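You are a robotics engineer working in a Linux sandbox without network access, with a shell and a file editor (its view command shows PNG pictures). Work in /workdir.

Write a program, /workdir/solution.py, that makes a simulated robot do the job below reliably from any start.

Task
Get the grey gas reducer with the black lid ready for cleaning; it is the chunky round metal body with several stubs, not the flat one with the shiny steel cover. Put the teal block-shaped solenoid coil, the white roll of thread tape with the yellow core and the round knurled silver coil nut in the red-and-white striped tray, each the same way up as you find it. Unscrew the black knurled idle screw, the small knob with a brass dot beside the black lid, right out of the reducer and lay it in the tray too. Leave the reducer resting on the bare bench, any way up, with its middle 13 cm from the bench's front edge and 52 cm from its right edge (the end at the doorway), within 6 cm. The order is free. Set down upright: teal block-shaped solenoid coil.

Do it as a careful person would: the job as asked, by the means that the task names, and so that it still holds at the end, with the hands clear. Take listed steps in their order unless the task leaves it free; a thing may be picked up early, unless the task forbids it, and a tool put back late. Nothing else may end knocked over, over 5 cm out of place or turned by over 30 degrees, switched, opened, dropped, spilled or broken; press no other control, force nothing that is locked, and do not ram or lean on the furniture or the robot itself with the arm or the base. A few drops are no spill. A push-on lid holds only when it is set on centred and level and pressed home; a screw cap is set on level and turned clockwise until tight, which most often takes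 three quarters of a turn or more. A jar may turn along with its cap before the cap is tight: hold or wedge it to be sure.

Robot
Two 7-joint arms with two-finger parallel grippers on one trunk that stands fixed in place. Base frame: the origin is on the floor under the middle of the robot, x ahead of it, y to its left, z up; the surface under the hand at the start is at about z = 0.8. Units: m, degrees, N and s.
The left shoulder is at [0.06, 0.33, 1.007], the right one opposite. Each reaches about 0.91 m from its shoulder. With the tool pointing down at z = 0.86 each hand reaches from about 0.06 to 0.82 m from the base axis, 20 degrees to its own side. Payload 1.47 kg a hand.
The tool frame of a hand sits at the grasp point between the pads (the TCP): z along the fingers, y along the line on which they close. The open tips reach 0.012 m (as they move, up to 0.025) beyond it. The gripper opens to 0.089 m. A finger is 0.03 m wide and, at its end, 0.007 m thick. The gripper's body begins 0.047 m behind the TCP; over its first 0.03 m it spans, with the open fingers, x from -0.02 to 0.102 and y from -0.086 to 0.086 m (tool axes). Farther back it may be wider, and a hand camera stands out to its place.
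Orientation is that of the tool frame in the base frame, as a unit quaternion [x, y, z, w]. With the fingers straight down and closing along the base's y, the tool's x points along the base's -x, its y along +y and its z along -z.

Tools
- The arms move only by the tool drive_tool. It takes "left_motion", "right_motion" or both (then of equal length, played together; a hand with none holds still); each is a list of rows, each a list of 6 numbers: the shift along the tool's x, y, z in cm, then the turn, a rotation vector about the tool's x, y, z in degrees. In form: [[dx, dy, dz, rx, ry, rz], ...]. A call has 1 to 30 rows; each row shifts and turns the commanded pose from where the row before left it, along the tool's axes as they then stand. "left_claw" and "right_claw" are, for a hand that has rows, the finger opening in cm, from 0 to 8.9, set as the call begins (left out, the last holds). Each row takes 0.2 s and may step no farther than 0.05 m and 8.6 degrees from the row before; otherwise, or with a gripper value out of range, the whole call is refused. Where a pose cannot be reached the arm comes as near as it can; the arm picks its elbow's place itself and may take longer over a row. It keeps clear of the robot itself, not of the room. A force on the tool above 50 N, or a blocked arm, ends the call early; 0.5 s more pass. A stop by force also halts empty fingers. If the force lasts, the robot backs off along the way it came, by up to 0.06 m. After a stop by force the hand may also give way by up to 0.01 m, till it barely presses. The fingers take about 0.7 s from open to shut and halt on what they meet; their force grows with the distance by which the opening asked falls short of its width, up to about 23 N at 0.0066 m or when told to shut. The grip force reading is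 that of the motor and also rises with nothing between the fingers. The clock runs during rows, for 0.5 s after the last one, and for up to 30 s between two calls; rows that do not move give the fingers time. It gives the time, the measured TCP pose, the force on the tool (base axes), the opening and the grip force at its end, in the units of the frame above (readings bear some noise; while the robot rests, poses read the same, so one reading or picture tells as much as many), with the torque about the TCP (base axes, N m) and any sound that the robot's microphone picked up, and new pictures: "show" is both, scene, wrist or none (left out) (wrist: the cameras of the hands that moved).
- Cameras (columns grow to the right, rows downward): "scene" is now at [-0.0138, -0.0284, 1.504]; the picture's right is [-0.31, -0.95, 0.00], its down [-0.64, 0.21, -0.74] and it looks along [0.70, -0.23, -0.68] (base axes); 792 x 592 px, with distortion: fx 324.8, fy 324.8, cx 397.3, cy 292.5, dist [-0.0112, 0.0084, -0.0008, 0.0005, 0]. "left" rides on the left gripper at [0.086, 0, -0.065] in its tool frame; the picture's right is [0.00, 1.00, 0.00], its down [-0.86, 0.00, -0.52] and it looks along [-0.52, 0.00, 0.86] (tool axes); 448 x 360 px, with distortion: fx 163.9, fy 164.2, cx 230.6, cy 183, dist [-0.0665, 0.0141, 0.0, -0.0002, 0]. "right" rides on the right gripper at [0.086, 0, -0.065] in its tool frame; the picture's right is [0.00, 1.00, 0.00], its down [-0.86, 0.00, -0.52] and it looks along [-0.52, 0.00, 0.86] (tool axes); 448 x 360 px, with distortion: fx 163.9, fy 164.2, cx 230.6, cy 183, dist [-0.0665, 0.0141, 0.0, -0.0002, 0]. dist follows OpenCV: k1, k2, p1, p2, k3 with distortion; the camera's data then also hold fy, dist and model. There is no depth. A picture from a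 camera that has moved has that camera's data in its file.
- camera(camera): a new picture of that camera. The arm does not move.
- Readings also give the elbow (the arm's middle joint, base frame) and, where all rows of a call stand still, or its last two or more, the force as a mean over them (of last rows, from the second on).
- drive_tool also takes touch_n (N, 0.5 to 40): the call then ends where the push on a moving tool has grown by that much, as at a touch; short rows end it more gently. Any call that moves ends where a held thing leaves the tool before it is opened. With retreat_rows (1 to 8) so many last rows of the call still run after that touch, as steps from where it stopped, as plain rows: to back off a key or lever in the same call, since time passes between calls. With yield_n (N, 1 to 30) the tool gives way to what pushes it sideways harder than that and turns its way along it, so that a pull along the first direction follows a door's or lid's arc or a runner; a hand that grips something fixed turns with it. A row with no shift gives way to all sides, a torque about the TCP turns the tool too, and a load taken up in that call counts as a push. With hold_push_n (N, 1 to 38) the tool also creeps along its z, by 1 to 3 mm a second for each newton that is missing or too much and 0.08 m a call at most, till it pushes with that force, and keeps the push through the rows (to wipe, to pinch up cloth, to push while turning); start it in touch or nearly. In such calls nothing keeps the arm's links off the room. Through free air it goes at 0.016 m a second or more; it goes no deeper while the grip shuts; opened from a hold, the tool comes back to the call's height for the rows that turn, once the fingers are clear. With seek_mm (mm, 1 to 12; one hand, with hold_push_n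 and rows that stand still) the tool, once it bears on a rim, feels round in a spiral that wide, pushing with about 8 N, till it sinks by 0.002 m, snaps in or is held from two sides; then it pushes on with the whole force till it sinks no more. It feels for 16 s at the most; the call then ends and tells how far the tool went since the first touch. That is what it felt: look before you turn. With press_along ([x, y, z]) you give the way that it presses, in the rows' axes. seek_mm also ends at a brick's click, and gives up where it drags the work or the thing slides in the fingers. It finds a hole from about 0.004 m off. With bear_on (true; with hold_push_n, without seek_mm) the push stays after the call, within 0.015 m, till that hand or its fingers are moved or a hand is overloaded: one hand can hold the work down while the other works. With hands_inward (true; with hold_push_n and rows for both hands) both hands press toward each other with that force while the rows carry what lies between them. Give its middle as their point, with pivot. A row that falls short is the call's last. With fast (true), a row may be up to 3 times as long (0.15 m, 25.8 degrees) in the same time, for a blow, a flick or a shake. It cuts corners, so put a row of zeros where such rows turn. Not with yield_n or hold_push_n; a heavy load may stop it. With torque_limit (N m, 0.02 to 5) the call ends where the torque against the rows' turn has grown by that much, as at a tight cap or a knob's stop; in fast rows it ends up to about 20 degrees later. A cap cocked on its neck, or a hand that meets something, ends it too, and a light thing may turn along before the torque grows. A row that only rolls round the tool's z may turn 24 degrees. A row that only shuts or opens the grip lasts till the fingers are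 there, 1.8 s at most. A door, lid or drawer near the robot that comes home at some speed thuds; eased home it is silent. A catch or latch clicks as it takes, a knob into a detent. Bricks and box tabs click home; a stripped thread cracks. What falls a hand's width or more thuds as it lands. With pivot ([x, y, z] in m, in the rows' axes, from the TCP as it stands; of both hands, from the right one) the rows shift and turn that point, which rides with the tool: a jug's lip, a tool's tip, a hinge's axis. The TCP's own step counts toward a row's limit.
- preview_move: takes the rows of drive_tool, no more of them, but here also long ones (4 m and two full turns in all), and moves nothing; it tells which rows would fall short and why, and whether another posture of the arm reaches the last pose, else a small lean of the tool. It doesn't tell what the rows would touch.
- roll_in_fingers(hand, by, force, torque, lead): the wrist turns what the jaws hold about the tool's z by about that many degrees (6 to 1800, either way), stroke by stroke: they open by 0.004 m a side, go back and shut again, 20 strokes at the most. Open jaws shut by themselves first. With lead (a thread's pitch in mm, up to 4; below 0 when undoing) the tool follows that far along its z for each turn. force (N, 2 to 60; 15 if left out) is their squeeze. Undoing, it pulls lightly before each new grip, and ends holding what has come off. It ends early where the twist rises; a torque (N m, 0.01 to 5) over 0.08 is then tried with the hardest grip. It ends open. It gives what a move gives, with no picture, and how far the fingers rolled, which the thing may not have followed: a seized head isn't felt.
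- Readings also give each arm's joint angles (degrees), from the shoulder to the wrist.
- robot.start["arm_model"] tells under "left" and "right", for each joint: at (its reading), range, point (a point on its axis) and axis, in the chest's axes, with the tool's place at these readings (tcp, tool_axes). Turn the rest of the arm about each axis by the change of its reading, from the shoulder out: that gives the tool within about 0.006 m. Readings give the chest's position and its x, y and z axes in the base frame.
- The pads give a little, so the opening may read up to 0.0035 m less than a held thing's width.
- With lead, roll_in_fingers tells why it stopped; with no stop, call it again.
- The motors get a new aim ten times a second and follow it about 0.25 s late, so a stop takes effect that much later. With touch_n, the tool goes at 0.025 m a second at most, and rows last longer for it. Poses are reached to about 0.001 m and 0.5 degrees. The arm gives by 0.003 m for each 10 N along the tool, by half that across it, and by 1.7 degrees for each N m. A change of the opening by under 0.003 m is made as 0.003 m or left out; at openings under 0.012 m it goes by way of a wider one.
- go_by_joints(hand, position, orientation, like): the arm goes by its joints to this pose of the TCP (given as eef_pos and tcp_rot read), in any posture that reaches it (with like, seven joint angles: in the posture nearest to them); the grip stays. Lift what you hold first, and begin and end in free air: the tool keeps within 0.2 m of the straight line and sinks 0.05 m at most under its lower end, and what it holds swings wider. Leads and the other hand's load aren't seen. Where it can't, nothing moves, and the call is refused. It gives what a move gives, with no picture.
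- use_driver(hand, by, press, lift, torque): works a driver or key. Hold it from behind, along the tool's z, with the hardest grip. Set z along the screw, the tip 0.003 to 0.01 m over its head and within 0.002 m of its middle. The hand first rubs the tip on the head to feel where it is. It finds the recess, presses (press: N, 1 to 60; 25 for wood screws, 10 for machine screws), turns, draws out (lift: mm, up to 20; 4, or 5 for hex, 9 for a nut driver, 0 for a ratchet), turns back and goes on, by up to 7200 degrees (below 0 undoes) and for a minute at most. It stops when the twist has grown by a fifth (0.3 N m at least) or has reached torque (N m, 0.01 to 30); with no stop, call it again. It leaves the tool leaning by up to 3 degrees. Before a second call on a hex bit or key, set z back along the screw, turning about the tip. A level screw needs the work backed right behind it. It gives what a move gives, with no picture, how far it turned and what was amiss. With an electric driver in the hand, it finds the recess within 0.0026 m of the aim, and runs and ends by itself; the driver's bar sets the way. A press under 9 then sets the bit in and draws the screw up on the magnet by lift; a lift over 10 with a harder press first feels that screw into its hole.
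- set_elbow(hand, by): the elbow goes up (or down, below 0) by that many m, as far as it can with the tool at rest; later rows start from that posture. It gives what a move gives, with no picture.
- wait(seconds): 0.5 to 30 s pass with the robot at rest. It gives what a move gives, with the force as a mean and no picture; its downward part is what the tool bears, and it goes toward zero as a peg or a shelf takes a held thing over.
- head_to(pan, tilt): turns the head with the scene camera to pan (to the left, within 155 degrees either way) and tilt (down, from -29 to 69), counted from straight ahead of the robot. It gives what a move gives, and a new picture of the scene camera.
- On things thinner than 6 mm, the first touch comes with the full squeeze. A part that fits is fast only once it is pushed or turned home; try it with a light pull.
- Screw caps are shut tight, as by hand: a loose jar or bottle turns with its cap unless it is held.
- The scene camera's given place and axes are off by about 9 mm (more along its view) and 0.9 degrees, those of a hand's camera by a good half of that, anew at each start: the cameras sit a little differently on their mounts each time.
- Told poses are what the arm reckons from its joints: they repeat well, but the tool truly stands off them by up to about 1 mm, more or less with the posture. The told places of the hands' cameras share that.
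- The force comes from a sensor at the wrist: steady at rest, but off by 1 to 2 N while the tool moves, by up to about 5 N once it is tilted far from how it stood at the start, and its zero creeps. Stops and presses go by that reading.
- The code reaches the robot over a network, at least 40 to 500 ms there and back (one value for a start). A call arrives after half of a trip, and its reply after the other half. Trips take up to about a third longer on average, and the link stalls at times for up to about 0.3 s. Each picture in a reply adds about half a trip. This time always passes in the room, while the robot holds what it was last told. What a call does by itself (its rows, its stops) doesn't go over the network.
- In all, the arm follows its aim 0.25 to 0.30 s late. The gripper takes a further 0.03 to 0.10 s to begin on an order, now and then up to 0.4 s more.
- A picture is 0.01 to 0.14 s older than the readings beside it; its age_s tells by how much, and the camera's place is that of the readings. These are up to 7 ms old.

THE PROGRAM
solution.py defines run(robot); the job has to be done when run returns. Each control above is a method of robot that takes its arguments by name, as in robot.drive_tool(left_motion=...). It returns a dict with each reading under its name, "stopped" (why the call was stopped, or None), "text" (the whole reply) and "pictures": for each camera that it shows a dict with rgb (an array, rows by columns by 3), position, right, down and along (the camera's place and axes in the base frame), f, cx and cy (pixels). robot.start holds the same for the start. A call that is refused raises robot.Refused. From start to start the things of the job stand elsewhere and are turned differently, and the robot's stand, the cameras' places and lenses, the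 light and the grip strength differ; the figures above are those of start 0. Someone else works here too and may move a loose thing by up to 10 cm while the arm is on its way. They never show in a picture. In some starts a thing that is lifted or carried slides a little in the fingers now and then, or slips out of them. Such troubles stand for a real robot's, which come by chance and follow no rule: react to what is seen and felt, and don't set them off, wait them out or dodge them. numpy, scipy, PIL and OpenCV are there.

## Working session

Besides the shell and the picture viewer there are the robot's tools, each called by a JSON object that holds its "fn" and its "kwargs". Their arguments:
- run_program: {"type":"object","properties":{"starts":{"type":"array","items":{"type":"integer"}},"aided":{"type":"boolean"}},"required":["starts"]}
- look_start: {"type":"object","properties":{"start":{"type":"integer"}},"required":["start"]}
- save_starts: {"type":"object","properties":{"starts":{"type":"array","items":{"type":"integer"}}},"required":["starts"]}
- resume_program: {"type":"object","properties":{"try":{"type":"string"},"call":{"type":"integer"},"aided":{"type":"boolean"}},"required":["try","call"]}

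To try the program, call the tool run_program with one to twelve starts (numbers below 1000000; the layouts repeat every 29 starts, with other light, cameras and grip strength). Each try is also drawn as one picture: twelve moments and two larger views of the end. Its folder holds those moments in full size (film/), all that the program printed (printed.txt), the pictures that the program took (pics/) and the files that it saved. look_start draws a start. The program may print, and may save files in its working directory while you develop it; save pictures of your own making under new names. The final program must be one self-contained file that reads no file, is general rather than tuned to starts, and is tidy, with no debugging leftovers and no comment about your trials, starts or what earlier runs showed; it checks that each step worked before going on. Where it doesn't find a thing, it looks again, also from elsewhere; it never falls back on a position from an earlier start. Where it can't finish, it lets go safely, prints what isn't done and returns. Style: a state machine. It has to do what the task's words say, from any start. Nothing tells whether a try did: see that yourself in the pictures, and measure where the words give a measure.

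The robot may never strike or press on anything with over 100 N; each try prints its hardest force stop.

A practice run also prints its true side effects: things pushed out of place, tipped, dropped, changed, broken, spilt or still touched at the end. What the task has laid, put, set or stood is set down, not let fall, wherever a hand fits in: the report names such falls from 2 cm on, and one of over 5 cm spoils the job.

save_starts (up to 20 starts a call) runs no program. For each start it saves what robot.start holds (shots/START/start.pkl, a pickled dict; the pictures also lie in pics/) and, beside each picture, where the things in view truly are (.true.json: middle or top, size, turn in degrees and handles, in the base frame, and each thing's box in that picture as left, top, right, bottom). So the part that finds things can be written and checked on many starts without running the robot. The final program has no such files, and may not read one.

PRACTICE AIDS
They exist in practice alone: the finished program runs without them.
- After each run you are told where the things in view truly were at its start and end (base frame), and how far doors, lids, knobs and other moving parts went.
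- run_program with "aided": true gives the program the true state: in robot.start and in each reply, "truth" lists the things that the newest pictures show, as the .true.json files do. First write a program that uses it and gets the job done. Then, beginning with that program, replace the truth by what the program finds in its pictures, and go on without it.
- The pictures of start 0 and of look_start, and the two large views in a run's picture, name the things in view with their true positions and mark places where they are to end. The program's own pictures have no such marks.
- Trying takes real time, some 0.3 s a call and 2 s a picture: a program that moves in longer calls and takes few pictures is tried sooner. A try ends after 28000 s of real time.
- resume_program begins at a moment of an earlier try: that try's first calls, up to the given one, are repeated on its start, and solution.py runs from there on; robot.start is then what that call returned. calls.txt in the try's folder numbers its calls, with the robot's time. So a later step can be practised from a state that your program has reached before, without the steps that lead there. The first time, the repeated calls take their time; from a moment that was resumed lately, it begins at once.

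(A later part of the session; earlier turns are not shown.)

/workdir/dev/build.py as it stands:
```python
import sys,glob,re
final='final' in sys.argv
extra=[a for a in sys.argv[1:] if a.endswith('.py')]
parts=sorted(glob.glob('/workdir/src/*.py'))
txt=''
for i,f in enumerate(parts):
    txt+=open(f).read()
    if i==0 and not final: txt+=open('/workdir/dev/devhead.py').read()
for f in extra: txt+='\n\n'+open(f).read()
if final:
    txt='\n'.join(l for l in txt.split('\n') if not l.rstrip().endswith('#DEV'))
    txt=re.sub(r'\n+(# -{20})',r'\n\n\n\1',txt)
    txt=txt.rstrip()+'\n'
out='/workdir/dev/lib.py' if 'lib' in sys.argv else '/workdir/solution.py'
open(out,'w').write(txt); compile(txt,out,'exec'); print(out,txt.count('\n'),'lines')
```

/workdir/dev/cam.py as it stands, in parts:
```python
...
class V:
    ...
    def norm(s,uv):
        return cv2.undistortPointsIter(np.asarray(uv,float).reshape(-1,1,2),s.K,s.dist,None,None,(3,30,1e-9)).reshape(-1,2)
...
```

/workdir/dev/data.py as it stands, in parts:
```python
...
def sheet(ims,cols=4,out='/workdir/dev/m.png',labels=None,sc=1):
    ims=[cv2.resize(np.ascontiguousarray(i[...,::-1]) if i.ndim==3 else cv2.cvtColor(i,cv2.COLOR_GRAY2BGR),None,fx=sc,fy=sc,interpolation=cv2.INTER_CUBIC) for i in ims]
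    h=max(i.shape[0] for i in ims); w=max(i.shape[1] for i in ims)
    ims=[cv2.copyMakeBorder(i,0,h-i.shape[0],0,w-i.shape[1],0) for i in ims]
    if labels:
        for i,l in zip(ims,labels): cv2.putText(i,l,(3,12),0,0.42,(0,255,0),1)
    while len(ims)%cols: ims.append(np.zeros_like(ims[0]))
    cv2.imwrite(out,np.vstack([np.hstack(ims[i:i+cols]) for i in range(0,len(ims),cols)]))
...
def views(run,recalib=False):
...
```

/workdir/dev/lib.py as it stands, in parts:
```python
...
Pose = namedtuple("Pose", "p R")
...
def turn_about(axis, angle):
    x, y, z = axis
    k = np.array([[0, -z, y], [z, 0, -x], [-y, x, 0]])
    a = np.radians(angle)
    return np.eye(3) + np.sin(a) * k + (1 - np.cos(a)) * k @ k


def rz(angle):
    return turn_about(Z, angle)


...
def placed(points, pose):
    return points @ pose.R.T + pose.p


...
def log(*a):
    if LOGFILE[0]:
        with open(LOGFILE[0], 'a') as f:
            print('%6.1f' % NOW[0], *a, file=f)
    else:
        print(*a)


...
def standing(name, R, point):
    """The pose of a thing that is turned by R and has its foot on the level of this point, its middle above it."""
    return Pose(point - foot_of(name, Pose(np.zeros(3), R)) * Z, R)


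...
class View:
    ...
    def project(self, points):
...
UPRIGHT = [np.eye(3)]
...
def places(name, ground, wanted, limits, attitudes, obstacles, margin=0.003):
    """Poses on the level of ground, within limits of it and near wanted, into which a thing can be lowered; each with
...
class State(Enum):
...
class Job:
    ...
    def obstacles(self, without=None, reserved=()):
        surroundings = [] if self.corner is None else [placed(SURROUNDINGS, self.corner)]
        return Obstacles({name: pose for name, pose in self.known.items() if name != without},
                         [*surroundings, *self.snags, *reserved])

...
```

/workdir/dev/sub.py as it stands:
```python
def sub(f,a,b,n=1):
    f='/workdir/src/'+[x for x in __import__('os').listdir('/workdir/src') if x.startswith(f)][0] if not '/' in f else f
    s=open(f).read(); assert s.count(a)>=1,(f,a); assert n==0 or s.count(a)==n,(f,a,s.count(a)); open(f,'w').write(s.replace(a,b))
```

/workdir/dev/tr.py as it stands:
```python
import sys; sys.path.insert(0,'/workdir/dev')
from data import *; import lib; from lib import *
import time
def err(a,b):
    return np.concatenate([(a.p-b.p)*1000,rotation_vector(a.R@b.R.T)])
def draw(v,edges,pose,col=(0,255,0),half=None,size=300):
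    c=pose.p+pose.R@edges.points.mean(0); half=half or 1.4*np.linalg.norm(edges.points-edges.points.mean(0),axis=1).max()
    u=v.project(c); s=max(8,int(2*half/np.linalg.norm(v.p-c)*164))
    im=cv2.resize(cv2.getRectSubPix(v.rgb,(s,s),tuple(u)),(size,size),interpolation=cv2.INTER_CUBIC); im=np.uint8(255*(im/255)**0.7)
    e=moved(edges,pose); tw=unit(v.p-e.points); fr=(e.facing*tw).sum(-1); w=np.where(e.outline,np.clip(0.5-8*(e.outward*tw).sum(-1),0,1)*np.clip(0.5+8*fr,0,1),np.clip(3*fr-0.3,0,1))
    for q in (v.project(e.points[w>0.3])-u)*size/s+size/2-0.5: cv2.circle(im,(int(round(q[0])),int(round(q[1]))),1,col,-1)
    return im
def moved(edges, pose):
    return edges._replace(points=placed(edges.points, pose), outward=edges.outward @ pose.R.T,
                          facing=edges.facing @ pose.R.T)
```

```bash
cd /workdir; cut -c1-190 runs/051_start208/log.txt; grep -hE "saw screw" runs/0[2-4]*/log.txt | awk '{split($6,a,"/"); print $4, a[1], ($7=="BAD"?"BAD":"")}' | sort | awk '{k=$1" "$3; v[k]=v[k]" "$2} END{for(k in v) print k":"v[k]}'
```

```text
 505.6 SURVEY 
 530.6    calib 798 1257 [ 3.54  1.18  3.43 -0.35  0.14 -0.37]
 530.6    saw tray 8 views 0.65/405 err [ 3.2 -1.7  1.2] yaw -180.0 tilt 0/0 rival 0.37/275 at [0.646 0.176 0.797]
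 530.6    saw reducer 8 views 0.64/335 err [ 1.2 -2.1  0.4] yaw -0.1 tilt 60/61 rival 0.43/52 at [ 0.789 -0.142  0.86 ]
 530.6    saw tape 8 views 0.82/307 err [ 0.7 -1.6 -0.7] yaw 0.0 tilt 4/0 rival 0.30/51 at [ 0.915 -0.29   0.806]
 530.6    saw coil 8 views 0.68/283 err [-0.6 -2.9 -0.3] yaw -1.2 tilt 3/0 rival 0.24/98 at [ 0.388 -0.23   0.824]
 530.6    saw nut 8 views 0.74/243 err [ 0.9 -1.4 -1.5] yaw 0.0 tilt 0/0 rival 0.57/178 at [ 0.441 -0.116  0.809]
 530.6    saw screw 8 views 0.73/250 err [-0.  -1.6 -0.7] yaw 0.0 tilt 0/90 rival 0.61/96 at [ 0.914 -0.281  0.82 ]
 530.6    corner [ 0.282 -0.45   0.8  ] 0.0 0.65 0.69
 576.4    saw screw 4 views 0.64/125 err [-0.5 -1.5 -0.7] yaw 0.0 tilt 0/90 rival 0.50/99 at [ 0.407 -0.121  0.813]
 576.4    saw nut 4 views 0.72/131 err [ 0.9 -0.8 -1. ] yaw 0.0 tilt 0/0 rival 0.34/62 at [ 0.372 -0.254  0.815]
 576.4 CHOOSE 
 576.4    STAND IT AT [ 0.547 -0.034  0.805]
 576.4 APPROACH_PART screw
 576.4    plan right [ 0.436 -0.121  0.83 ] heading 0 lean 0 w 0.019 open 0.027  
 584.4    saw screw 1 views 0.59/31 err [-1.8 -1.9 -0.7] yaw 0.0 tilt 0/90 
 584.4 PICK_PART screw
 585.7    saw screw 1 views 0.59/31 err [-3.3 -1.7 -0.7] yaw 0.0 tilt 0/90 
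 588.9    early 7.2 [0.5 0.4 0.8]
 588.9 SETBACK the fingers met something on their way down to the screw
 588.9 RECOVER screw
 588.9    recover [ 0.4326 -0.1202  0.8372] 0.0268 [0.5 0.4 0.8] stopped in row 8 (right hand): the force on the tool changed by as much as was asked; the commanded pose now lies on the row'
 590.7    ~ tape [0.412, -0.169, 0.812] -56.0 0 -> [0.411, -0.174, 0.812] -56.0 0
 592.3 CHOOSE screw
 592.3 SEARCH screw
 606.8    saw screw 4 views 0.68/133 err [-0.7 -1.3  0.3] yaw 0.0 tilt 0/90 rival 0.44/87 at [ 0.412 -0.134  0.813]
 606.8 CHOOSE screw
 606.8 INSPECT screw
 627.5    saw tray 4 views 0.63/257 err [ 3.9 -1.   0.4] yaw -0.3 tilt 0/0 
 627.5    saw tape 4 views 0.73/174 err [ 0.9 -1.4  0. ] yaw 0.0 tilt 0/0 
 627.5    saw coil 4 views 0.63/211 err [-0.3 -1.1 -0. ] yaw -1.0 tilt 1/0 
 627.5    saw nut 4 views 0.73/134 err [ 0.7 -0.5 -0.6] yaw 0.0 tilt 0/0 
 627.5    saw screw 4 views 0.65/128 err [-0.2 -1.3 -0.4] yaw 0.0 tilt 0/90 rival 0.39/77 at [ 0.44  -0.132  0.814]
 627.5 CHOOSE screw
 627.5 FINISH screw
1 : 0.55 0.57 0.59 0.59 0.61 0.62 0.62 0.63 0.63 0.67 0.67 0.68 0.68 0.70 0.70 0.70 0.71 0.71 0.71 0.72 0.72 0.72 0.72 0.73 0.73 0.73 0.73 0.74 0.74 0.75 0.75 0.75 0.75 0.76 0.76 0.76 0.77 0.77 0.78 0.79 0.79
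4 BAD: 0.45
4 : 0.50 0.50 0.50 0.52 0.53 0.53 0.58 0.59 0.60 0.60 0.60 0.61 0.61 0.61 0.61 0.61 0.62 0.62 0.62 0.62 0.62 0.62 0.62 0.63 0.63 0.63 0.63 0.63 0.63 0.63 0.63 0.64 0.64 0.64 0.64 0.64 0.65 0.65 0.65 0.65 0.65 0.65 0.67 0.67 0.69 0.69 0.69 0.69 0.69 0.71 0.71
8 BAD: 0.45 0.47
1 BAD: 0.33 0.36 0.57 0.57 0.58 0.61 0.66 0.77
8 : 0.73 0.75 0.76 0.76
```

```bash
cd /workdir; python3 - <<'EOF'
import sys; sys.path.insert(0,'dev')
from sub import sub
sub('35', '''brass, 0.003, UPRIGHT, 15, "xyzc", 0.4),''', '''brass, 0.003, UPRIGHT, 15, "xyzc", 0.45),''')
EOF
cat > dev/e31.py <<'EOF'
# the screw, once out, is three times laid on the bench, stood on its knob and forgotten
_init = Job.__init__
JOB = []
def _i(self, robot):
    _init(self, robot)
    JOB.append(self)
    self.standing, self.stage = None, 0
    self.rng = np.random.default_rng(int(robot.start['right_eef_pos'][0] * 1e4))
Job.__init__ = _i
_ch, _tg, _sd, _pd, _ca, _pg = Job.choose, Job.targets, Job.set_down, Job.pending, Job.carry, part_grasps
def _carry(self):
    if self.hold.name == 'screw' and self.stage == 0 and self.counts['stood'] < 2 and self.hold.lying is None:
        self.counts['stood'] += 1
        self.counts['tray missed'] = 9
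        self.standing = placed(np.array([self.rng.uniform(0.22, 0.38), self.rng.uniform(0.28, 0.44), 0.005]), self.corner)
        self.stage = 1
        log('   STAND IT AT', self.standing.round(3))
    return _ca(self)
def _choose(self):
    if self.stage == 2 and not self.doubtful:
        self.stage = 3
        return State.APPROACH_PART
    return _ch(self)
def _targets(self, name, on_bench, lying=None):
    if self.stage and name == 'screw':
        return places(name, Pose(self.standing, np.eye(3)), (0, 0), (0.05, 0.05), [rz(t) @ turn_about(Y, -90 * (self.stage == 3)) for t in range(0, 360, 30)], self.obstacles(name), 0.03 if self.stage == 1 else 0.015)
    return _tg(self, name, on_bench, lying)
def _set_down(self):
    r = _sd(self)
    if self.stage == 1 and not self.hold:
        self.stage = 2
    elif self.stage == 3 and not self.hold:
        self.stage = 0
        self.counts['tray missed'] = self.tries['screw'] = 0
        self.known['screw'] = Pose(self.known['screw'].p + [*self.rng.uniform(-0.03, 0.03, 2), 0], np.eye(3))
        self.doubtful.add('screw')
        log('   STOOD')
    return r
def part_grasps(name, pose, loose, arms, obstacles):
    if JOB[0].stage == 3:
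        pose = Pose(pose.p, pose.R @ turn_about(Y, 1.2))
    return _pg(name, pose, loose, arms, obstacles)
Job.choose, Job.targets, Job.set_down, Job.carry = _choose, _targets, _set_down, _carry
EOF
python3 dev/build.py lib; python3 dev/build.py dev/e31.py
```

```text
/workdir/dev/lib.py 1667 lines
/workdir/solution.py 1712 lines
```

{"fn": "run_program", "kwargs": {"starts": [200,204,206,207], "aided": true}}

```text
start 200: the program ran to its end; ended at 703 s after 363 calls; force stops 0; side effects: none; picture: runs/052_start200/film.png
truly, at the start (base frame, m): teal solenoid coil middle [0.645, -0.002, 0.825], turned -125.0 degrees; striped card tray top [0.46, -0.07, 0.802], turned -90.0 degrees; thread tape spool middle [0.626, 0.142, 0.813], turned 171.0 degrees; knurled coil nut middle [0.705, -0.06, 0.811], turned -90.0 degrees; black-lidded gas reducer middle [0.783, 0.082, 0.857], turned 168.0 degrees; bench front strip top [0.46, 0.28, 0.8], turned -90.0 degrees; striped card tray middle [0.46, -0.07, 0.81], turned -90.0 degrees; black knurled idle screw middle [0.707, 0.069, 0.912], turned 168.0 degrees; hex key middle [0.625, -0.131, 0.807], turned -88.0 degrees
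truly, at the end (base frame, m): teal solenoid coil middle [0.462, -0.115, 0.824], turned 180.0 degrees; striped card tray top [0.46, -0.07, 0.802], turned -90.0 degrees; thread tape spool middle [0.462, -0.068, 0.812], turned -160.0 degrees; knurled coil nut middle [0.449, -0.01, 0.81], turned -91.0 degrees; black-lidded gas reducer middle [0.463, 0.17, 0.852], turned -177.0 degrees; bench front strip top [0.46, 0.28, 0.8], turned -90.0 degrees; cotton waste wad middle [0.672, 0.758, 0.82]
truly, parts that move: pliers jaw turns from 0 (shut) to 32 (open) degrees: 0 at the start, 0 to 0 on the way, 0 at the end
Not done: the idle screw does not lie in the tray.

start 204: the program ran to its end; ended at 973 s after 423 calls; force stops 0; side effects: none; picture: runs/052_start204/film.png
truly, at the start (base frame, m): teal solenoid coil middle [0.645, -0.002, 0.825], turned -125.0 degrees; striped card tray top [0.46, -0.07, 0.802], turned -90.0 degrees; thread tape spool middle [0.62, 0.134, 0.813], turned -114.0 degrees; knurled coil nut middle [0.705, -0.06, 0.811], turned -90.0 degrees; black-lidded gas reducer middle [0.783, 0.082, 0.857], turned 168.0 degrees; bench front strip top [0.46, 0.28, 0.8], turned -90.0 degrees; striped card tray middle [0.46, -0.07, 0.81], turned -90.0 degrees; hex key middle [0.625, -0.131, 0.807], turned -88.0 degrees
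truly, at the end (base frame, m): teal solenoid coil middle [0.462, -0.12, 0.824], turned -179.0 degrees; striped card tray top [0.46, -0.07, 0.802], turned -90.0 degrees; thread tape spool middle [0.463, -0.07, 0.812], turned 55.0 degrees; knurled coil nut middle [0.449, -0.014, 0.81], turned -103.0 degrees; black-lidded gas reducer middle [0.461, 0.169, 0.852], turned -177.0 degrees; bench front strip top [0.46, 0.28, 0.8], turned -90.0 degrees; cotton waste wad middle [0.672, 0.758, 0.82]
truly, parts that move: pliers jaw turns from 0 (shut) to 32 (open) degrees: 0 at the start, 0 to 0 on the way, 0 at the end
Not done: the idle screw does not lie in the tray.

start 206: the program ran to its end; ended at 690 s after 356 calls; force stops 0; side effects: none; picture: runs/052_start206/film.png
truly, at the start (base frame, m): teal solenoid coil middle [0.645, -0.052, 0.825], turned -125.0 degrees; striped card tray top [0.46, -0.12, 0.802], turned -90.0 degrees; thread tape spool middle [0.627, 0.063, 0.813], turned 78.0 degrees; knurled coil nut middle [0.705, -0.11, 0.811], turned -90.0 degrees; black-lidded gas reducer middle [0.783, 0.032, 0.857], turned 168.0 degrees; bench front strip top [0.46, 0.23, 0.8], turned -90.0 degrees; striped card tray middle [0.46, -0.12, 0.81], turned -90.0 degrees; black knurled idle screw middle [0.707, 0.019, 0.912], turned 168.0 degrees
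truly, at the end (base frame, m): teal solenoid coil middle [0.461, -0.171, 0.824], turned -180.0 degrees; striped card tray top [0.46, -0.12, 0.802], turned -90.0 degrees; thread tape spool middle [0.463, -0.12, 0.812], turned 76.0 degrees; knurled coil nut middle [0.447, -0.059, 0.81], turned -90.0 degrees; black-lidded gas reducer middle [0.46, 0.121, 0.852], turned -177.0 degrees; bench front strip top [0.46, 0.23, 0.8], turned -90.0 degrees; cotton waste wad middle [0.672, 0.708, 0.82]
truly, parts that move: pliers jaw turns from 0 (shut) to 32 (open) degrees: 0 at the start, 0 to 0 on the way, 0 at the end
Not done: the idle screw does not lie in the tray.

start 207: the program ran to its end; ended at 897 s after 432 calls; force stops 0; side effects: none; picture: runs/052_start207/film.png
truly, at the start (base frame, m): teal solenoid coil middle [0.595, -0.052, 0.825], turned -125.0 degrees; striped card tray top [0.41, -0.12, 0.802], turned -90.0 degrees; thread tape spool middle [0.567, 0.086, 0.813], turned 172.0 degrees; knurled coil nut middle [0.655, -0.11, 0.811], turned -90.0 degrees; black-lidded gas reducer middle [0.733, 0.032, 0.857], turned 168.0 degrees; bench front strip top [0.41, 0.23, 0.8], turned -90.0 degrees; striped card tray middle [0.41, -0.12, 0.81], turned -90.0 degrees; black knurled idle screw middle [0.657, 0.019, 0.912], turned 168.0 degrees; hex key middle [0.575, -0.181, 0.807], turned -88.0 degrees
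truly, at the end (base frame, m): teal solenoid coil middle [0.412, -0.17, 0.824], turned -180.0 degrees; striped card tray top [0.41, -0.12, 0.802], turned -90.0 degrees; thread tape spool middle [0.411, -0.118, 0.812], turned -168.0 degrees; knurled coil nut middle [0.397, -0.063, 0.81], turned -169.0 degrees; black-lidded gas reducer middle [0.421, 0.125, 0.852], turned -177.0 degrees; bench front strip top [0.41, 0.23, 0.8], turned -90.0 degrees; cotton waste wad middle [0.622, 0.708, 0.82]
truly, parts that move: pliers jaw turns from 0 (shut) to 32 (open) degrees: 0 at the start, 0 to 0 on the way, 0 at the end
Not done: the idle screw does not lie in the tray.
```

```bash
cd /workdir; for s in 200 204 206 207; do echo "=== $s"; sed -n '/STAND IT/,$p' runs/052_start$s/log.txt | grep -vE "CHOOSE|APPROACH_PART|^(left|right|rig)|~ reducer" | uniq -f1 | cut -c1-170 | head -60; done
```

```text
=== 200
 497.5    STAND IT AT [0.701 0.044 0.805]
 497.5    carry  foot 0.886 heading 90 slot [  85. -218.   14.]
 504.2    ~ screw [0.698, 0.03, 0.935] 171.0 60 -> [0.681, 0.026, 0.905] 80.0 42
 504.2 SET_DOWN screw
 510.8    ~ screw [0.681, 0.026, 0.905] 80.0 42 -> [0.682, 0.026, 0.823] 81.0 42
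 510.8    down True [ 0.4 -0.  -2.2] [-1.   0.5  1.9] 0.0185
 512.6    ~ screw [0.682, 0.026, 0.823] 81.0 42 -> [0.679, 0.018, 0.814] -180.0 90
 514.1    saw screw 1 views 0.59/31 err [-0.8  1.7  0.3] yaw 0.0 tilt 0/90 rival 0.51/25 at [0.69  0.014 0.814]
 514.1    POSTPONE screw
 514.1 GRIP_REDUCER reducer
 535.8    saw reducer 3 views 0.65/122 err [-1.   0.9 -0.3] yaw 0.0 tilt 61/61 
 538.5    saw reducer 1 views 0.52/36 err [ 0.4  1.  -0.3] yaw -1.4 tilt 61/61 
 538.5    saw reducer 4 views 0.64/157 err [-1.1  0.7  0. ] yaw -0.1 tilt 61/61 
 545.4    short 0.8 0.2 [-1.1 -0.8  1.5] [  -2.5   82.1   66.4   44.5   -9.1   44.1 -163.6]
 547.2    width 0.0747 [0.01 0.86 2.48]
 547.2 CARRY reducer
 547.2    carry bench foot 0.820 heading -177 slot [241.   0.  52.]
 552.1    go right [0.776 0.073 0.903] err 7.2 mm 1.3 deg [  -2   81   66   44   -9   45 -162] time_s: 552.1
 553.4    go right [0.764 0.076 0.907] err 5.7 mm 0.4 deg [  -6   79   67   52   -9   42 -162] 
 555.4    go right [0.73  0.086 0.907] err 3.1 mm 0.5 deg [ -11   76   68   66   -9   35 -162] 
 565.2 SET_DOWN reducer
 567.8    down True [-0.1  0.1  0.2] [-0.2  1.5 -6.7] 0.0747
 570.8    sunk -2.6 [-1.35  0.15  0.66]
 573.6    saw reducer 1 views 0.49/33 err [-0.1  0.2  0.3] yaw -1.2 tilt 61/61 
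 573.6    STOOD
 573.6 SEARCH reducer
 597.7    saw screw 4 views 0.48/94 err [-1.2 -0.   0.9] yaw 0.0 tilt 0/90 rival 0.47/25 at [ 0.506 -0.157  0.811]
 597.7    plan right [0.674 0.001 0.833] heading -101 lean 0 w 0.019 open 0.039  
 608.1    saw screw 1 views 0.42/22 err [-0.8  1.6  0.9] yaw 0.0 tilt 0/90 rival 0.37/19 at [0.661 0.024 0.815]
 608.1 PICK_PART screw
 609.4    saw screw 1 views 0.38/20 BAD err [-0.5  7.8  0.9] yaw 0.0 tilt 0/90 
 614.6    width 0.0187 [ 0.03 -0.19  0.5 ]
 614.6 CARRY screw
 614.6    STAND IT AT [0.648 0.076 0.805]
 614.6    carry  foot 0.838 heading -90 slot [ 146. -185.   14.]
 617.3    ~ screw [0.679, 0.018, 0.814] -178.0 90 -> [0.648, 0.076, 0.846] -180.0 90
 617.3 SET_DOWN screw
 620.5    ~ screw [0.648, 0.076, 0.846] -180.0 90 -> [0.648, 0.078, 0.814] -180.0 90
 620.5    down True [0.1 0.2 0.4] [ 0.2 -0.5  0.9] 0.0187
 624.0    go right [0.648 0.068 0.907] err 2.2 mm 0.0 deg [ 33  68   5  21  -5  91 125] 
 624.0    missed screw 1 views rival 0.45/24 at [0.647 0.072 0.814] truth [0.648, 0.078, 0.814]
 624.0 SEARCH screw
 636.7    saw screw 4 views 0.51/101 err [-0.9 -0.1  0.6] yaw 0.0 tilt 0/90 rival 0.51/27 at [0.494 0.208 0.814]
 636.7    POSTPONE screw
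 636.7 INSPECT screw
 675.5    saw reducer 3 views 0.69/150 err [-0.9  0.7  0.1] yaw 0.3 tilt 61/61 
 696.4    saw tray 4 views 0.64/258 err [ 3.6  0.2 -0.4] yaw -0.1 tilt 0/0 
 696.4    saw tape 4 views 0.69/164 err [ 0.   0.2 -1.4] yaw 0.0 tilt 0/0 
 696.4    saw coil 4 views 0.59/197 err [-0.1 -0.8 -1.3] yaw -1.4 tilt 2/0 
 696.4    saw nut 4 views 0.69/126 err [ 0.5  1.  -2.2] yaw 0.0 tilt 0/0 
 696.4 FINISH screw
 703.4    go right [ 0.429 -0.588  1.097] err 2.7 mm 0.4 deg [-126   29  110  101  -27   90   23] 
=== 204
 587.0    STAND IT AT [0.604 0.08  0.805]
 587.0    carry  foot 0.870 heading 120 slot [ 150. -133.   14.]
 594.1    ~ screw [0.698, 0.029, 0.934] 171.0 60 -> [0.589, 0.09, 0.89] 110.0 41
 594.1 SET_DOWN screw
 599.9    ~ screw [0.589, 0.09, 0.89] 110.0 41 -> [0.588, 0.09, 0.822] 111.0 41
 599.9    down True [-0.6  0.5 -1.7] [-1.3  0.9  1.5] 0.0185
 601.9    ~ screw [0.588, 0.09, 0.822] 111.0 41 -> [0.59, 0.081, 0.814] -148.0 88
 603.8    ~ screw [0.59, 0.081, 0.814] -148.0 88 -> [0.565, 0.071, 0.809] 19.0 90
 603.8    missed screw 1 views rival 0.10/5 at [0.6   0.087 0.814] truth [0.565, 0.071, 0.809]
 603.8 SEARCH screw
 626.5    saw screw 4 views 0.48/95 err [ 1.1 -0.4  4. ] yaw 0.0 tilt 0/90 rival 0.50/25 at [ 0.411 -0.127  0.812]
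 626.5    POSTPONE screw
 626.5 GRIP_REDUCER reducer
 665.5    saw reducer 3 views 0.72/136 err [ 0.8  1.3 -0.1] yaw 0.6 tilt 60/61 
 668.7    go right [ 0.759 -0.01   0.941] err 2.1 mm 0.2 deg [ -23   74   72   69  -13   40 -159] 
 668.7    saw reducer 1 views 0.46/31 err [ 1.7  1.5 -0.1] yaw -0.6 tilt 60/61 
 668.7    saw reducer 4 views 0.68/168 err [1.3 2.  0.5] yaw 0.5 tilt 61/61 
 676.8    short 1.5 0.2 [-1.5 -0.1  2.7] [  -4.9   82.5   69.1   49.6  -13.7   39.6 -161. ]
 678.9    width 0.0751 [-2.35 -1.35  2.71]
 678.9 CARRY reducer
 678.9    carry bench foot 0.820 heading -177 slot [241.  -0.  52.]
 684.0    go right [0.774 0.075 0.905] err 6.6 mm 1.1 deg [  -5   81   68   50  -14   40 -160] time_s: 684.0
 686.3    go right [0.763 0.078 0.908] err 7.0 mm 0.6 deg [  -8   80   70   56  -13   38 -159] time_s: 686.3
 701.3 SET_DOWN reducer
 704.4    down True [-0.6  0.4  0.2] [-2.  -0.7 -7.1] 0.0751
 707.3    sunk -1.0 [-1.7   0.34  1.18]
 709.5    saw reducer 1 views 0.48/32 err [1.3 2.2 0.3] yaw -1.2 tilt 61/61 
 709.5    STOOD
 709.5 SEARCH reducer
 736.8    saw screw 4 views 0.53/104 err [0.6 0.5 3.8] yaw 0.0 tilt 0/90 rival 0.48/95 at [0.577 0.074 0.812]
 736.8    plan right [0.568 0.055 0.83 ] heading -83 lean 0 w 0.019 open 0.039  
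 749.2    saw screw 1 views 0.48/25 BAD err [-1.8  3.2  3.8] yaw 0.0 tilt 0/90 rival 0.34/18 at [0.546 0.07  0.813]
 749.2 PICK_PART screw
 751.1    saw screw 1 views 0.50/27 BAD err [-1.6  4.2  3.8] yaw 0.0 tilt 0/90 
 755.0    early 7.8 [-0.4 -0.2  0.2]
 755.0 SETBACK the fingers met something on their way down to the screw
 755.0 RECOVER screw
 755.0    recover [0.5703 0.059  0.8383] 0.0385 [-0.4 -0.2  0.2] stopped in row 8 (right hand): the force on the tool changed by as much as was asked; the commanded pose 
 758.9 SEARCH screw
 773.9    saw screw 4 views 0.53/104 err [0.6 0.9 1.8] yaw 0.0 tilt 0/90 rival 0.46/91 at [0.577 0.074 0.81 ]
 773.9    plan right [0.569 0.065 0.828] heading -45 lean 0 w 0.030 open 0.050 bench loose
 790.3    saw screw 1 views 0.49/26 err [0.2 3.1 1.8] yaw 0.0 tilt 0/90 rival 0.44/23 at [0.576 0.075 0.811]
 790.3 PICK_PART screw
 792.1    saw screw 1 views 0.42/22 err [-1.1  3.5  1.8] yaw 0.0 tilt 0/90 rival 0.42/22 at [0.574 0.075 0.811]
 795.8    early 11.0 [-0.8  0.2  0.1]
 795.8 SETBACK the fingers met something on their way down to the screw
 795.8 RECOVER screw
 795.8    recover [0.5669 0.0678 0.8392] 0.0496 [-0.8  0.2  0.1] stopped in row 7 (right hand): the force on the tool changed by as much as was asked; the commanded pose 
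 799.7 SEARCH screw
 815.4    saw screw 4 views 0.53/105 err [0.8 0.6 4. ] yaw 0.0 tilt 0/90 rival 0.46/90 at [0.577 0.074 0.812]
 815.4    plan right [0.567 0.055 0.831] heading -85 lean 0 w 0.019 open 0.027  
 828.2    saw screw 1 views 0.49/26 BAD err [-1.7  3.4  4. ] yaw 0.0 tilt 0/90 rival 0.40/21 at [0.554 0.063 0.813]
 828.2    plan right [0.569 0.058 0.831] heading -69 lean 0 w 0.019 open 0.027  
 830.5    saw screw 1 views 0.52/28 BAD err [-1.3  3.4  4. ] yaw 0.0 tilt 0/90 
 830.5 PICK_PART screw
 832.4    saw screw 1 views 0.51/27 BAD err [-1.7  4.2  4. ] yaw 0.0 tilt 0/90 rival 0.41/17 at [0.579 0.08  0.813]
 836.3    early 7.6 [-0.6 -0.1  0.3]
 836.3 SETBACK the fingers met something on their way down to the screw
 836.3 RECOVER screw
 836.3    recover [0.5705 0.0593 0.8383] 0.0263 [-0.6 -0.1  0.3] stopped in row 8 (right hand): the force on the tool changed by as much as was asked; the commanded pose 
=== 206
 498.1    STAND IT AT [ 0.555 -0.107  0.805]
 498.1    carry  foot 0.838 heading 120 slot [  15. -104.   14.]
 504.2    ~ screw [0.697, -0.018, 0.935] -178.0 61 -> [0.559, -0.096, 0.854] 141.0 40
 504.2 SET_DOWN screw
 507.6    ~ screw [0.559, -0.096, 0.854] 141.0 40 -> [0.559, -0.095, 0.815] 141.0 40
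 507.6    down False [ 0.4  0.6 -6.5] [0.7 0.7 0.7] 0.0187
 509.5    ~ screw [0.559, -0.095, 0.815] 141.0 40 -> [0.563, -0.103, 0.809] -152.0 90
 511.1    saw screw 1 views 0.58/31 BAD err [-1.3 -0.9  5.3] yaw 0.0 tilt 0/90 rival 0.59/28 at [ 0.573 -0.102  0.814]
 511.1    POSTPONE screw
 511.1 GRIP_REDUCER reducer
 536.6    saw reducer 3 views 0.66/129 err [ 1.3 -1.9 -1.7] yaw 0.2 tilt 60/61 
 538.4    saw reducer 1 views 0.56/38 err [ 1.9 -1.2 -1.7] yaw -1.1 tilt 60/61 
 538.4    saw reducer 4 views 0.65/163 err [ 0.5 -1.5 -1.2] yaw 0.2 tilt 60/61 
 545.6    short 0.4 0.2 [2.1 2.1 1.3] [ -14.6   81.    70.9   59.7  -16.3   38.4 -159.4]
 547.6    width 0.0747 [1.58 1.78 3.72]
 547.6 CARRY reducer
 547.6    carry bench foot 0.820 heading -177 slot [242.   1.  52.]
 552.5    go right [0.775 0.024 0.905] err 9.4 mm 1.3 deg [ -14   80   70   59  -16   39 -158] time_s: 552.5
 554.6    go right [0.763 0.027 0.909] err 7.9 mm 0.5 deg [ -17   78   72   65  -16   37 -158] time_s: 554.6
 567.3 SET_DOWN reducer
 570.0    down True [-0.1 -0.2 -1.3] [ 2.6  1.9 -7.2] 0.0747
 573.1    sunk -0.6 [1.87 1.9  0.33]
 575.2    saw reducer 1 views 0.52/35 err [-0.7 -0.8  0.3] yaw -0.0 tilt 61/61 
 575.2    STOOD
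 575.2 SEARCH reducer
 597.3    saw screw 4 views 0.49/96 err [ 0.2 -0.6  2.8] yaw 0.0 tilt 0/90 rival 0.47/92 at [ 0.574 -0.099  0.811]
 597.3    plan right [ 0.567 -0.12   0.829] heading 104 lean 0 w 0.019 open 0.039  
 601.3    saw screw 1 views 0.54/29 BAD err [2.9 5.2 2.8] yaw 0.0 tilt 0/90 rival 0.48/25 at [ 0.562 -0.112  0.812]
 601.3    plan right [ 0.58  -0.107  0.829] heading -33 lean 0 w 0.019 open 0.039  
 606.6    saw screw 1 views 0.53/28 err [0.9 0.6 2.8] yaw 0.0 tilt 0/90 
 606.6    plan right [ 0.569 -0.119  0.829] heading 107 lean 0 w 0.019 open 0.039  
 612.0    saw screw 1 views 0.53/28 BAD err [3.4 5.4 2.8] yaw 0.0 tilt 0/90 rival 0.52/27 at [ 0.563 -0.115  0.812]
 612.0    plan right [ 0.581 -0.107  0.829] heading -33 lean 0 w 0.019 open 0.039  
 617.5    saw screw 1 views 0.52/27 err [-0.   1.6  2.8] yaw 0.0 tilt 0/90 
 617.5    plan right [ 0.568 -0.118  0.829] heading 106 lean 0 w 0.019 open 0.039  
 622.7    saw screw 1 views 0.55/29 BAD err [3.2 5.1 2.8] yaw 0.0 tilt 0/90 rival 0.50/26 at [ 0.563 -0.114  0.812]
 622.7    plan right [ 0.58  -0.108  0.829] heading -34 lean 0 w 0.019 open 0.039  
 628.2    saw screw 1 views 0.52/27 err [0.3 0.8 2.8] yaw 0.0 tilt 0/90 rival 0.42/22 at [ 0.574 -0.098  0.812]
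 628.2    plan right [ 0.568 -0.119  0.829] heading 104 lean 0 w 0.019 open 0.039  
 633.4    saw screw 1 views 0.53/28 BAD err [2.6 5.8 2.8] yaw 0.0 tilt 0/90 rival 0.52/27 at [ 0.56  -0.115  0.812]
 633.4    plan right [ 0.58  -0.106  0.829] heading -31 lean 0 w 0.019 open 0.039  
 638.6    saw screw 1 views 0.40/21 BAD err [5.7 3.9 2.8] yaw 0.0 tilt 0/90 rival 0.39/21 at [ 0.576 -0.09   0.812]
 638.6 PICK_PART screw
 640.0    saw screw 1 views 0.48/24 err [-1.   1.4  2.8] yaw 0.0 tilt 0/90 
 642.0 INSPECT screw
 657.9    saw reducer 3 views 0.70/157 err [-1.8 -1.1 -0.1] yaw 0.8 tilt 60/61 
 672.2    unwind [-97. -22. 112. 111.  26.  70.  17.]
 683.4    saw tray 4 views 0.64/260 err [ 2.3 -0.4 -0.1] yaw -0.2 tilt 0/0 
 683.4    saw tape 4 views 0.71/169 err [-0.7 -0.9 -0.4] yaw 0.0 tilt 0/0 
 683.4    saw coil 4 views 0.61/206 err [-1.2 -0.6 -0.3] yaw -0.4 tilt 1/0 
 683.4    saw nut 4 views 0.72/132 err [-0.8 -0.8 -0.6] yaw 0.0 tilt 0/0 
 683.4 FINISH screw
=== 207
 550.2    STAND IT AT [0.584 0.013 0.805]
 550.2    carry  foot 0.910 heading -60 slot [ 133. -172.   14.]
 557.8    ~ screw [0.649, -0.022, 0.936] -160.0 60 -> [0.628, -0.01, 0.933] 129.0 33
 564.7    ~ screw [0.628, -0.01, 0.933] 129.0 33 -> [0.602, -0.003, 0.928] 26.0 30
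 568.1    ~ screw [0.602, -0.003, 0.928] 26.0 30 -> [0.59, 0.002, 0.927] -15.0 41
 568.1 SET_DOWN screw
 574.8    ~ screw [0.59, 0.002, 0.927] -15.0 41 -> [0.589, 0.003, 0.838] -16.0 41
 577.0    ~ screw [0.589, 0.003, 0.838] -16.0 41 -> [0.589, 0.003, 0.82] -16.0 41
 577.0    down True [ 0.2  0.8 -2.1] [0.3 0.1 0.4] 0.0179
 578.9    ~ screw [0.589, 0.003, 0.82] -16.0 41 -> [0.588, 0.012, 0.814] 28.0 90
 580.6    saw screw 1 views 0.70/37 err [-1.5 -1.3  0.3] yaw 0.0 tilt 0/90 rival 0.61/28 at [0.596 0.018 0.814]
 580.6    plan right [0.588 0.007 0.829] heading 117 lean 71 w 0.019 open 0.039  
 600.1    saw screw 1 views 0.53/28 err [ 1.1 -3.8  0.3] yaw 0.0 tilt 0/90 
 600.1 PICK_PART screw
 601.8    saw screw 1 views 0.53/28 err [ 1.9 -2.   0.3] yaw 0.0 tilt 0/90 
 605.5    early 3.4 [-0.3  0.4  0.2]
 608.3    width 0.0194 [ 0.21 -0.03  1.  ]
 608.3 CARRY screw
 608.3    carry  foot 0.838 heading 120 slot [ 133. -172.   12.]
 615.7    ~ screw [0.589, 0.013, 0.814] 24.0 89 -> [0.585, 0.012, 0.852] 67.0 173
 616.8 SET_DOWN screw
 619.9    ~ screw [0.584, 0.013, 0.852] 67.0 175 -> [0.584, 0.013, 0.822] 67.0 175
 619.9    down True [0.1 0.1 3. ] [0.5 0.4 0.6] 0.0194
 623.5    saw screw 1 views 0.61/32 err [0.5 1.5 0. ] yaw 0.0 tilt 90/180 rival 0.27/15 at [0.591 0.001 0.812]
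 623.5    STOOD
 623.5 SEARCH screw
 644.9    saw screw 4 views 0.51/95 err [ 0.9  1.8 -1.2] yaw 0.0 tilt 90/180 rival 0.44/87 at [ 0.459 -0.032  0.812]
 644.9    plan right [0.576 0.014 0.841] heading 180 lean 0 w 0.019 open 0.039 bench loose
 652.1    saw screw 1 views 0.46/25 err [ 0.3  2.6 -1.2] yaw 0.0 tilt 90/180 
 652.1 PICK_PART screw
 653.6    saw screw 1 views 0.47/25 err [ 3.5  1.6 -1.2] yaw 0.0 tilt 90/180 
 659.4    width 0.0182 [0.19 0.17 0.04]
 659.4 CARRY screw
 659.4    carry bench foot 0.838 heading 172 slot [202. -19.   7.]
 664.6    ~ screw [0.583, 0.014, 0.821] 67.0 180 -> [0.432, 0.077, 0.816] 65.0 180
 664.6    go right [0.422 0.081 0.875] err 0.9 mm 0.3 deg [  17   24   36  106  -17   55 -112] stopped in row 15 (right hand): the held thing left the tool; the commanded
 664.6 SETBACK stopped in row 15 (right hand): the held thing left the tool; the commanded pose is now the measured one
 664.6 RECOVER screw
 664.6    recover [0.422  0.0811 0.8754] 0.0087 [ 0.2  0.2 -0.1] stopped in row 15 (right hand): the held thing left the tool; the commanded pose is now the measured one
 668.3 SEARCH screw
 688.6    saw screw 4 views 0.49/91 err [ 2.1  2.3 -0.5] yaw 0.0 tilt 90/180 rival 0.36/67 at [ 0.377 -0.039  0.813]
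 688.6    plan right [0.44  0.085 0.837] heading 45 lean 0 w 0.018 open 0.038 bench loose
 700.5    saw screw 1 views 0.54/31 err [0.4 1.2 0. ] yaw 0.0 tilt 90/180 
 700.5 PICK_PART screw
 702.0    saw screw 1 views 0.48/27 err [-0.1 -0.4  0. ] yaw 0.0 tilt 90/180 
 707.8    width 0.0186 [0.05 0.23 0.08]
 707.8 CARRY screw
 707.8    carry bench foot 0.838 heading 45 slot [202. -19.   7.]
 711.3    ~ screw [0.432, 0.077, 0.816] 66.0 180 -> [0.431, 0.082, 0.854] 66.0 180
 711.3 SET_DOWN screw
 714.9    ~ screw [0.431, 0.082, 0.854] 66.0 180 -> [0.431, 0.082, 0.816] 66.0 180
 714.9    down True [ 0.2  0.5 -0.3] [0.2 0.3 0.1] 0.0186
 718.5    saw screw 1 views 0.54/30 err [0.3 0.8 0. ] yaw 0.0 tilt 90/180 
 718.5    plan right [0.437 0.088 0.837] heading 45 lean 0 w 0.018 open 0.038 bench loose
 725.8    saw screw 1 views 0.52/29 err [ 0.4 -0.3  0. ] yaw 0.0 tilt 90/180 
 725.8 PICK_PART screw
 727.3    saw screw 1 views 0.51/29 err [-0.4 -0.5  0. ] yaw 0.0 tilt 90/180 
 733.2    width 0.0186 [0.02 0.14 0.08]
 733.2 CARRY screw
 733.2    carry bench foot 0.838 heading 45 slot [202. -19.   7.]
```

```bash
cd /workdir; cat > dev/t46.py <<'EOF'
from tr import *
lib.log=lambda *a: None
ims=[];labs=[]
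for run in ('052_start200','052_start204','052_start206','052_start207'):
    recs=[r for r in views(run) if 'screw' in r['truth'] and r['truth']['screw']['centre'][2]<0.825 and r['chain'][-1] in ('search','pick_part','approach_part','set_down') and 'screw' in r['seen']]
    for r in recs[:16:1][:10]:
        v=r['v']; c=np.array(r['truth']['screw']['centre']); u=v.project(c); s=max(8,int(0.07/np.linalg.norm(v.p-c)*164))
        im=cv2.resize(cv2.getRectSubPix(v.rgb,(s,s),tuple(u)),(184,184),interpolation=cv2.INTER_CUBIC); ims.append(np.uint8(255*(im/255)**0.6)); labs.append(f"{run[-3:]} {r['i']} {r['chain'][-1][:6]}")
sheet(ims,10,labels=labs)
EOF
cd dev; python3 t46.py
```

```text
(no output)
```

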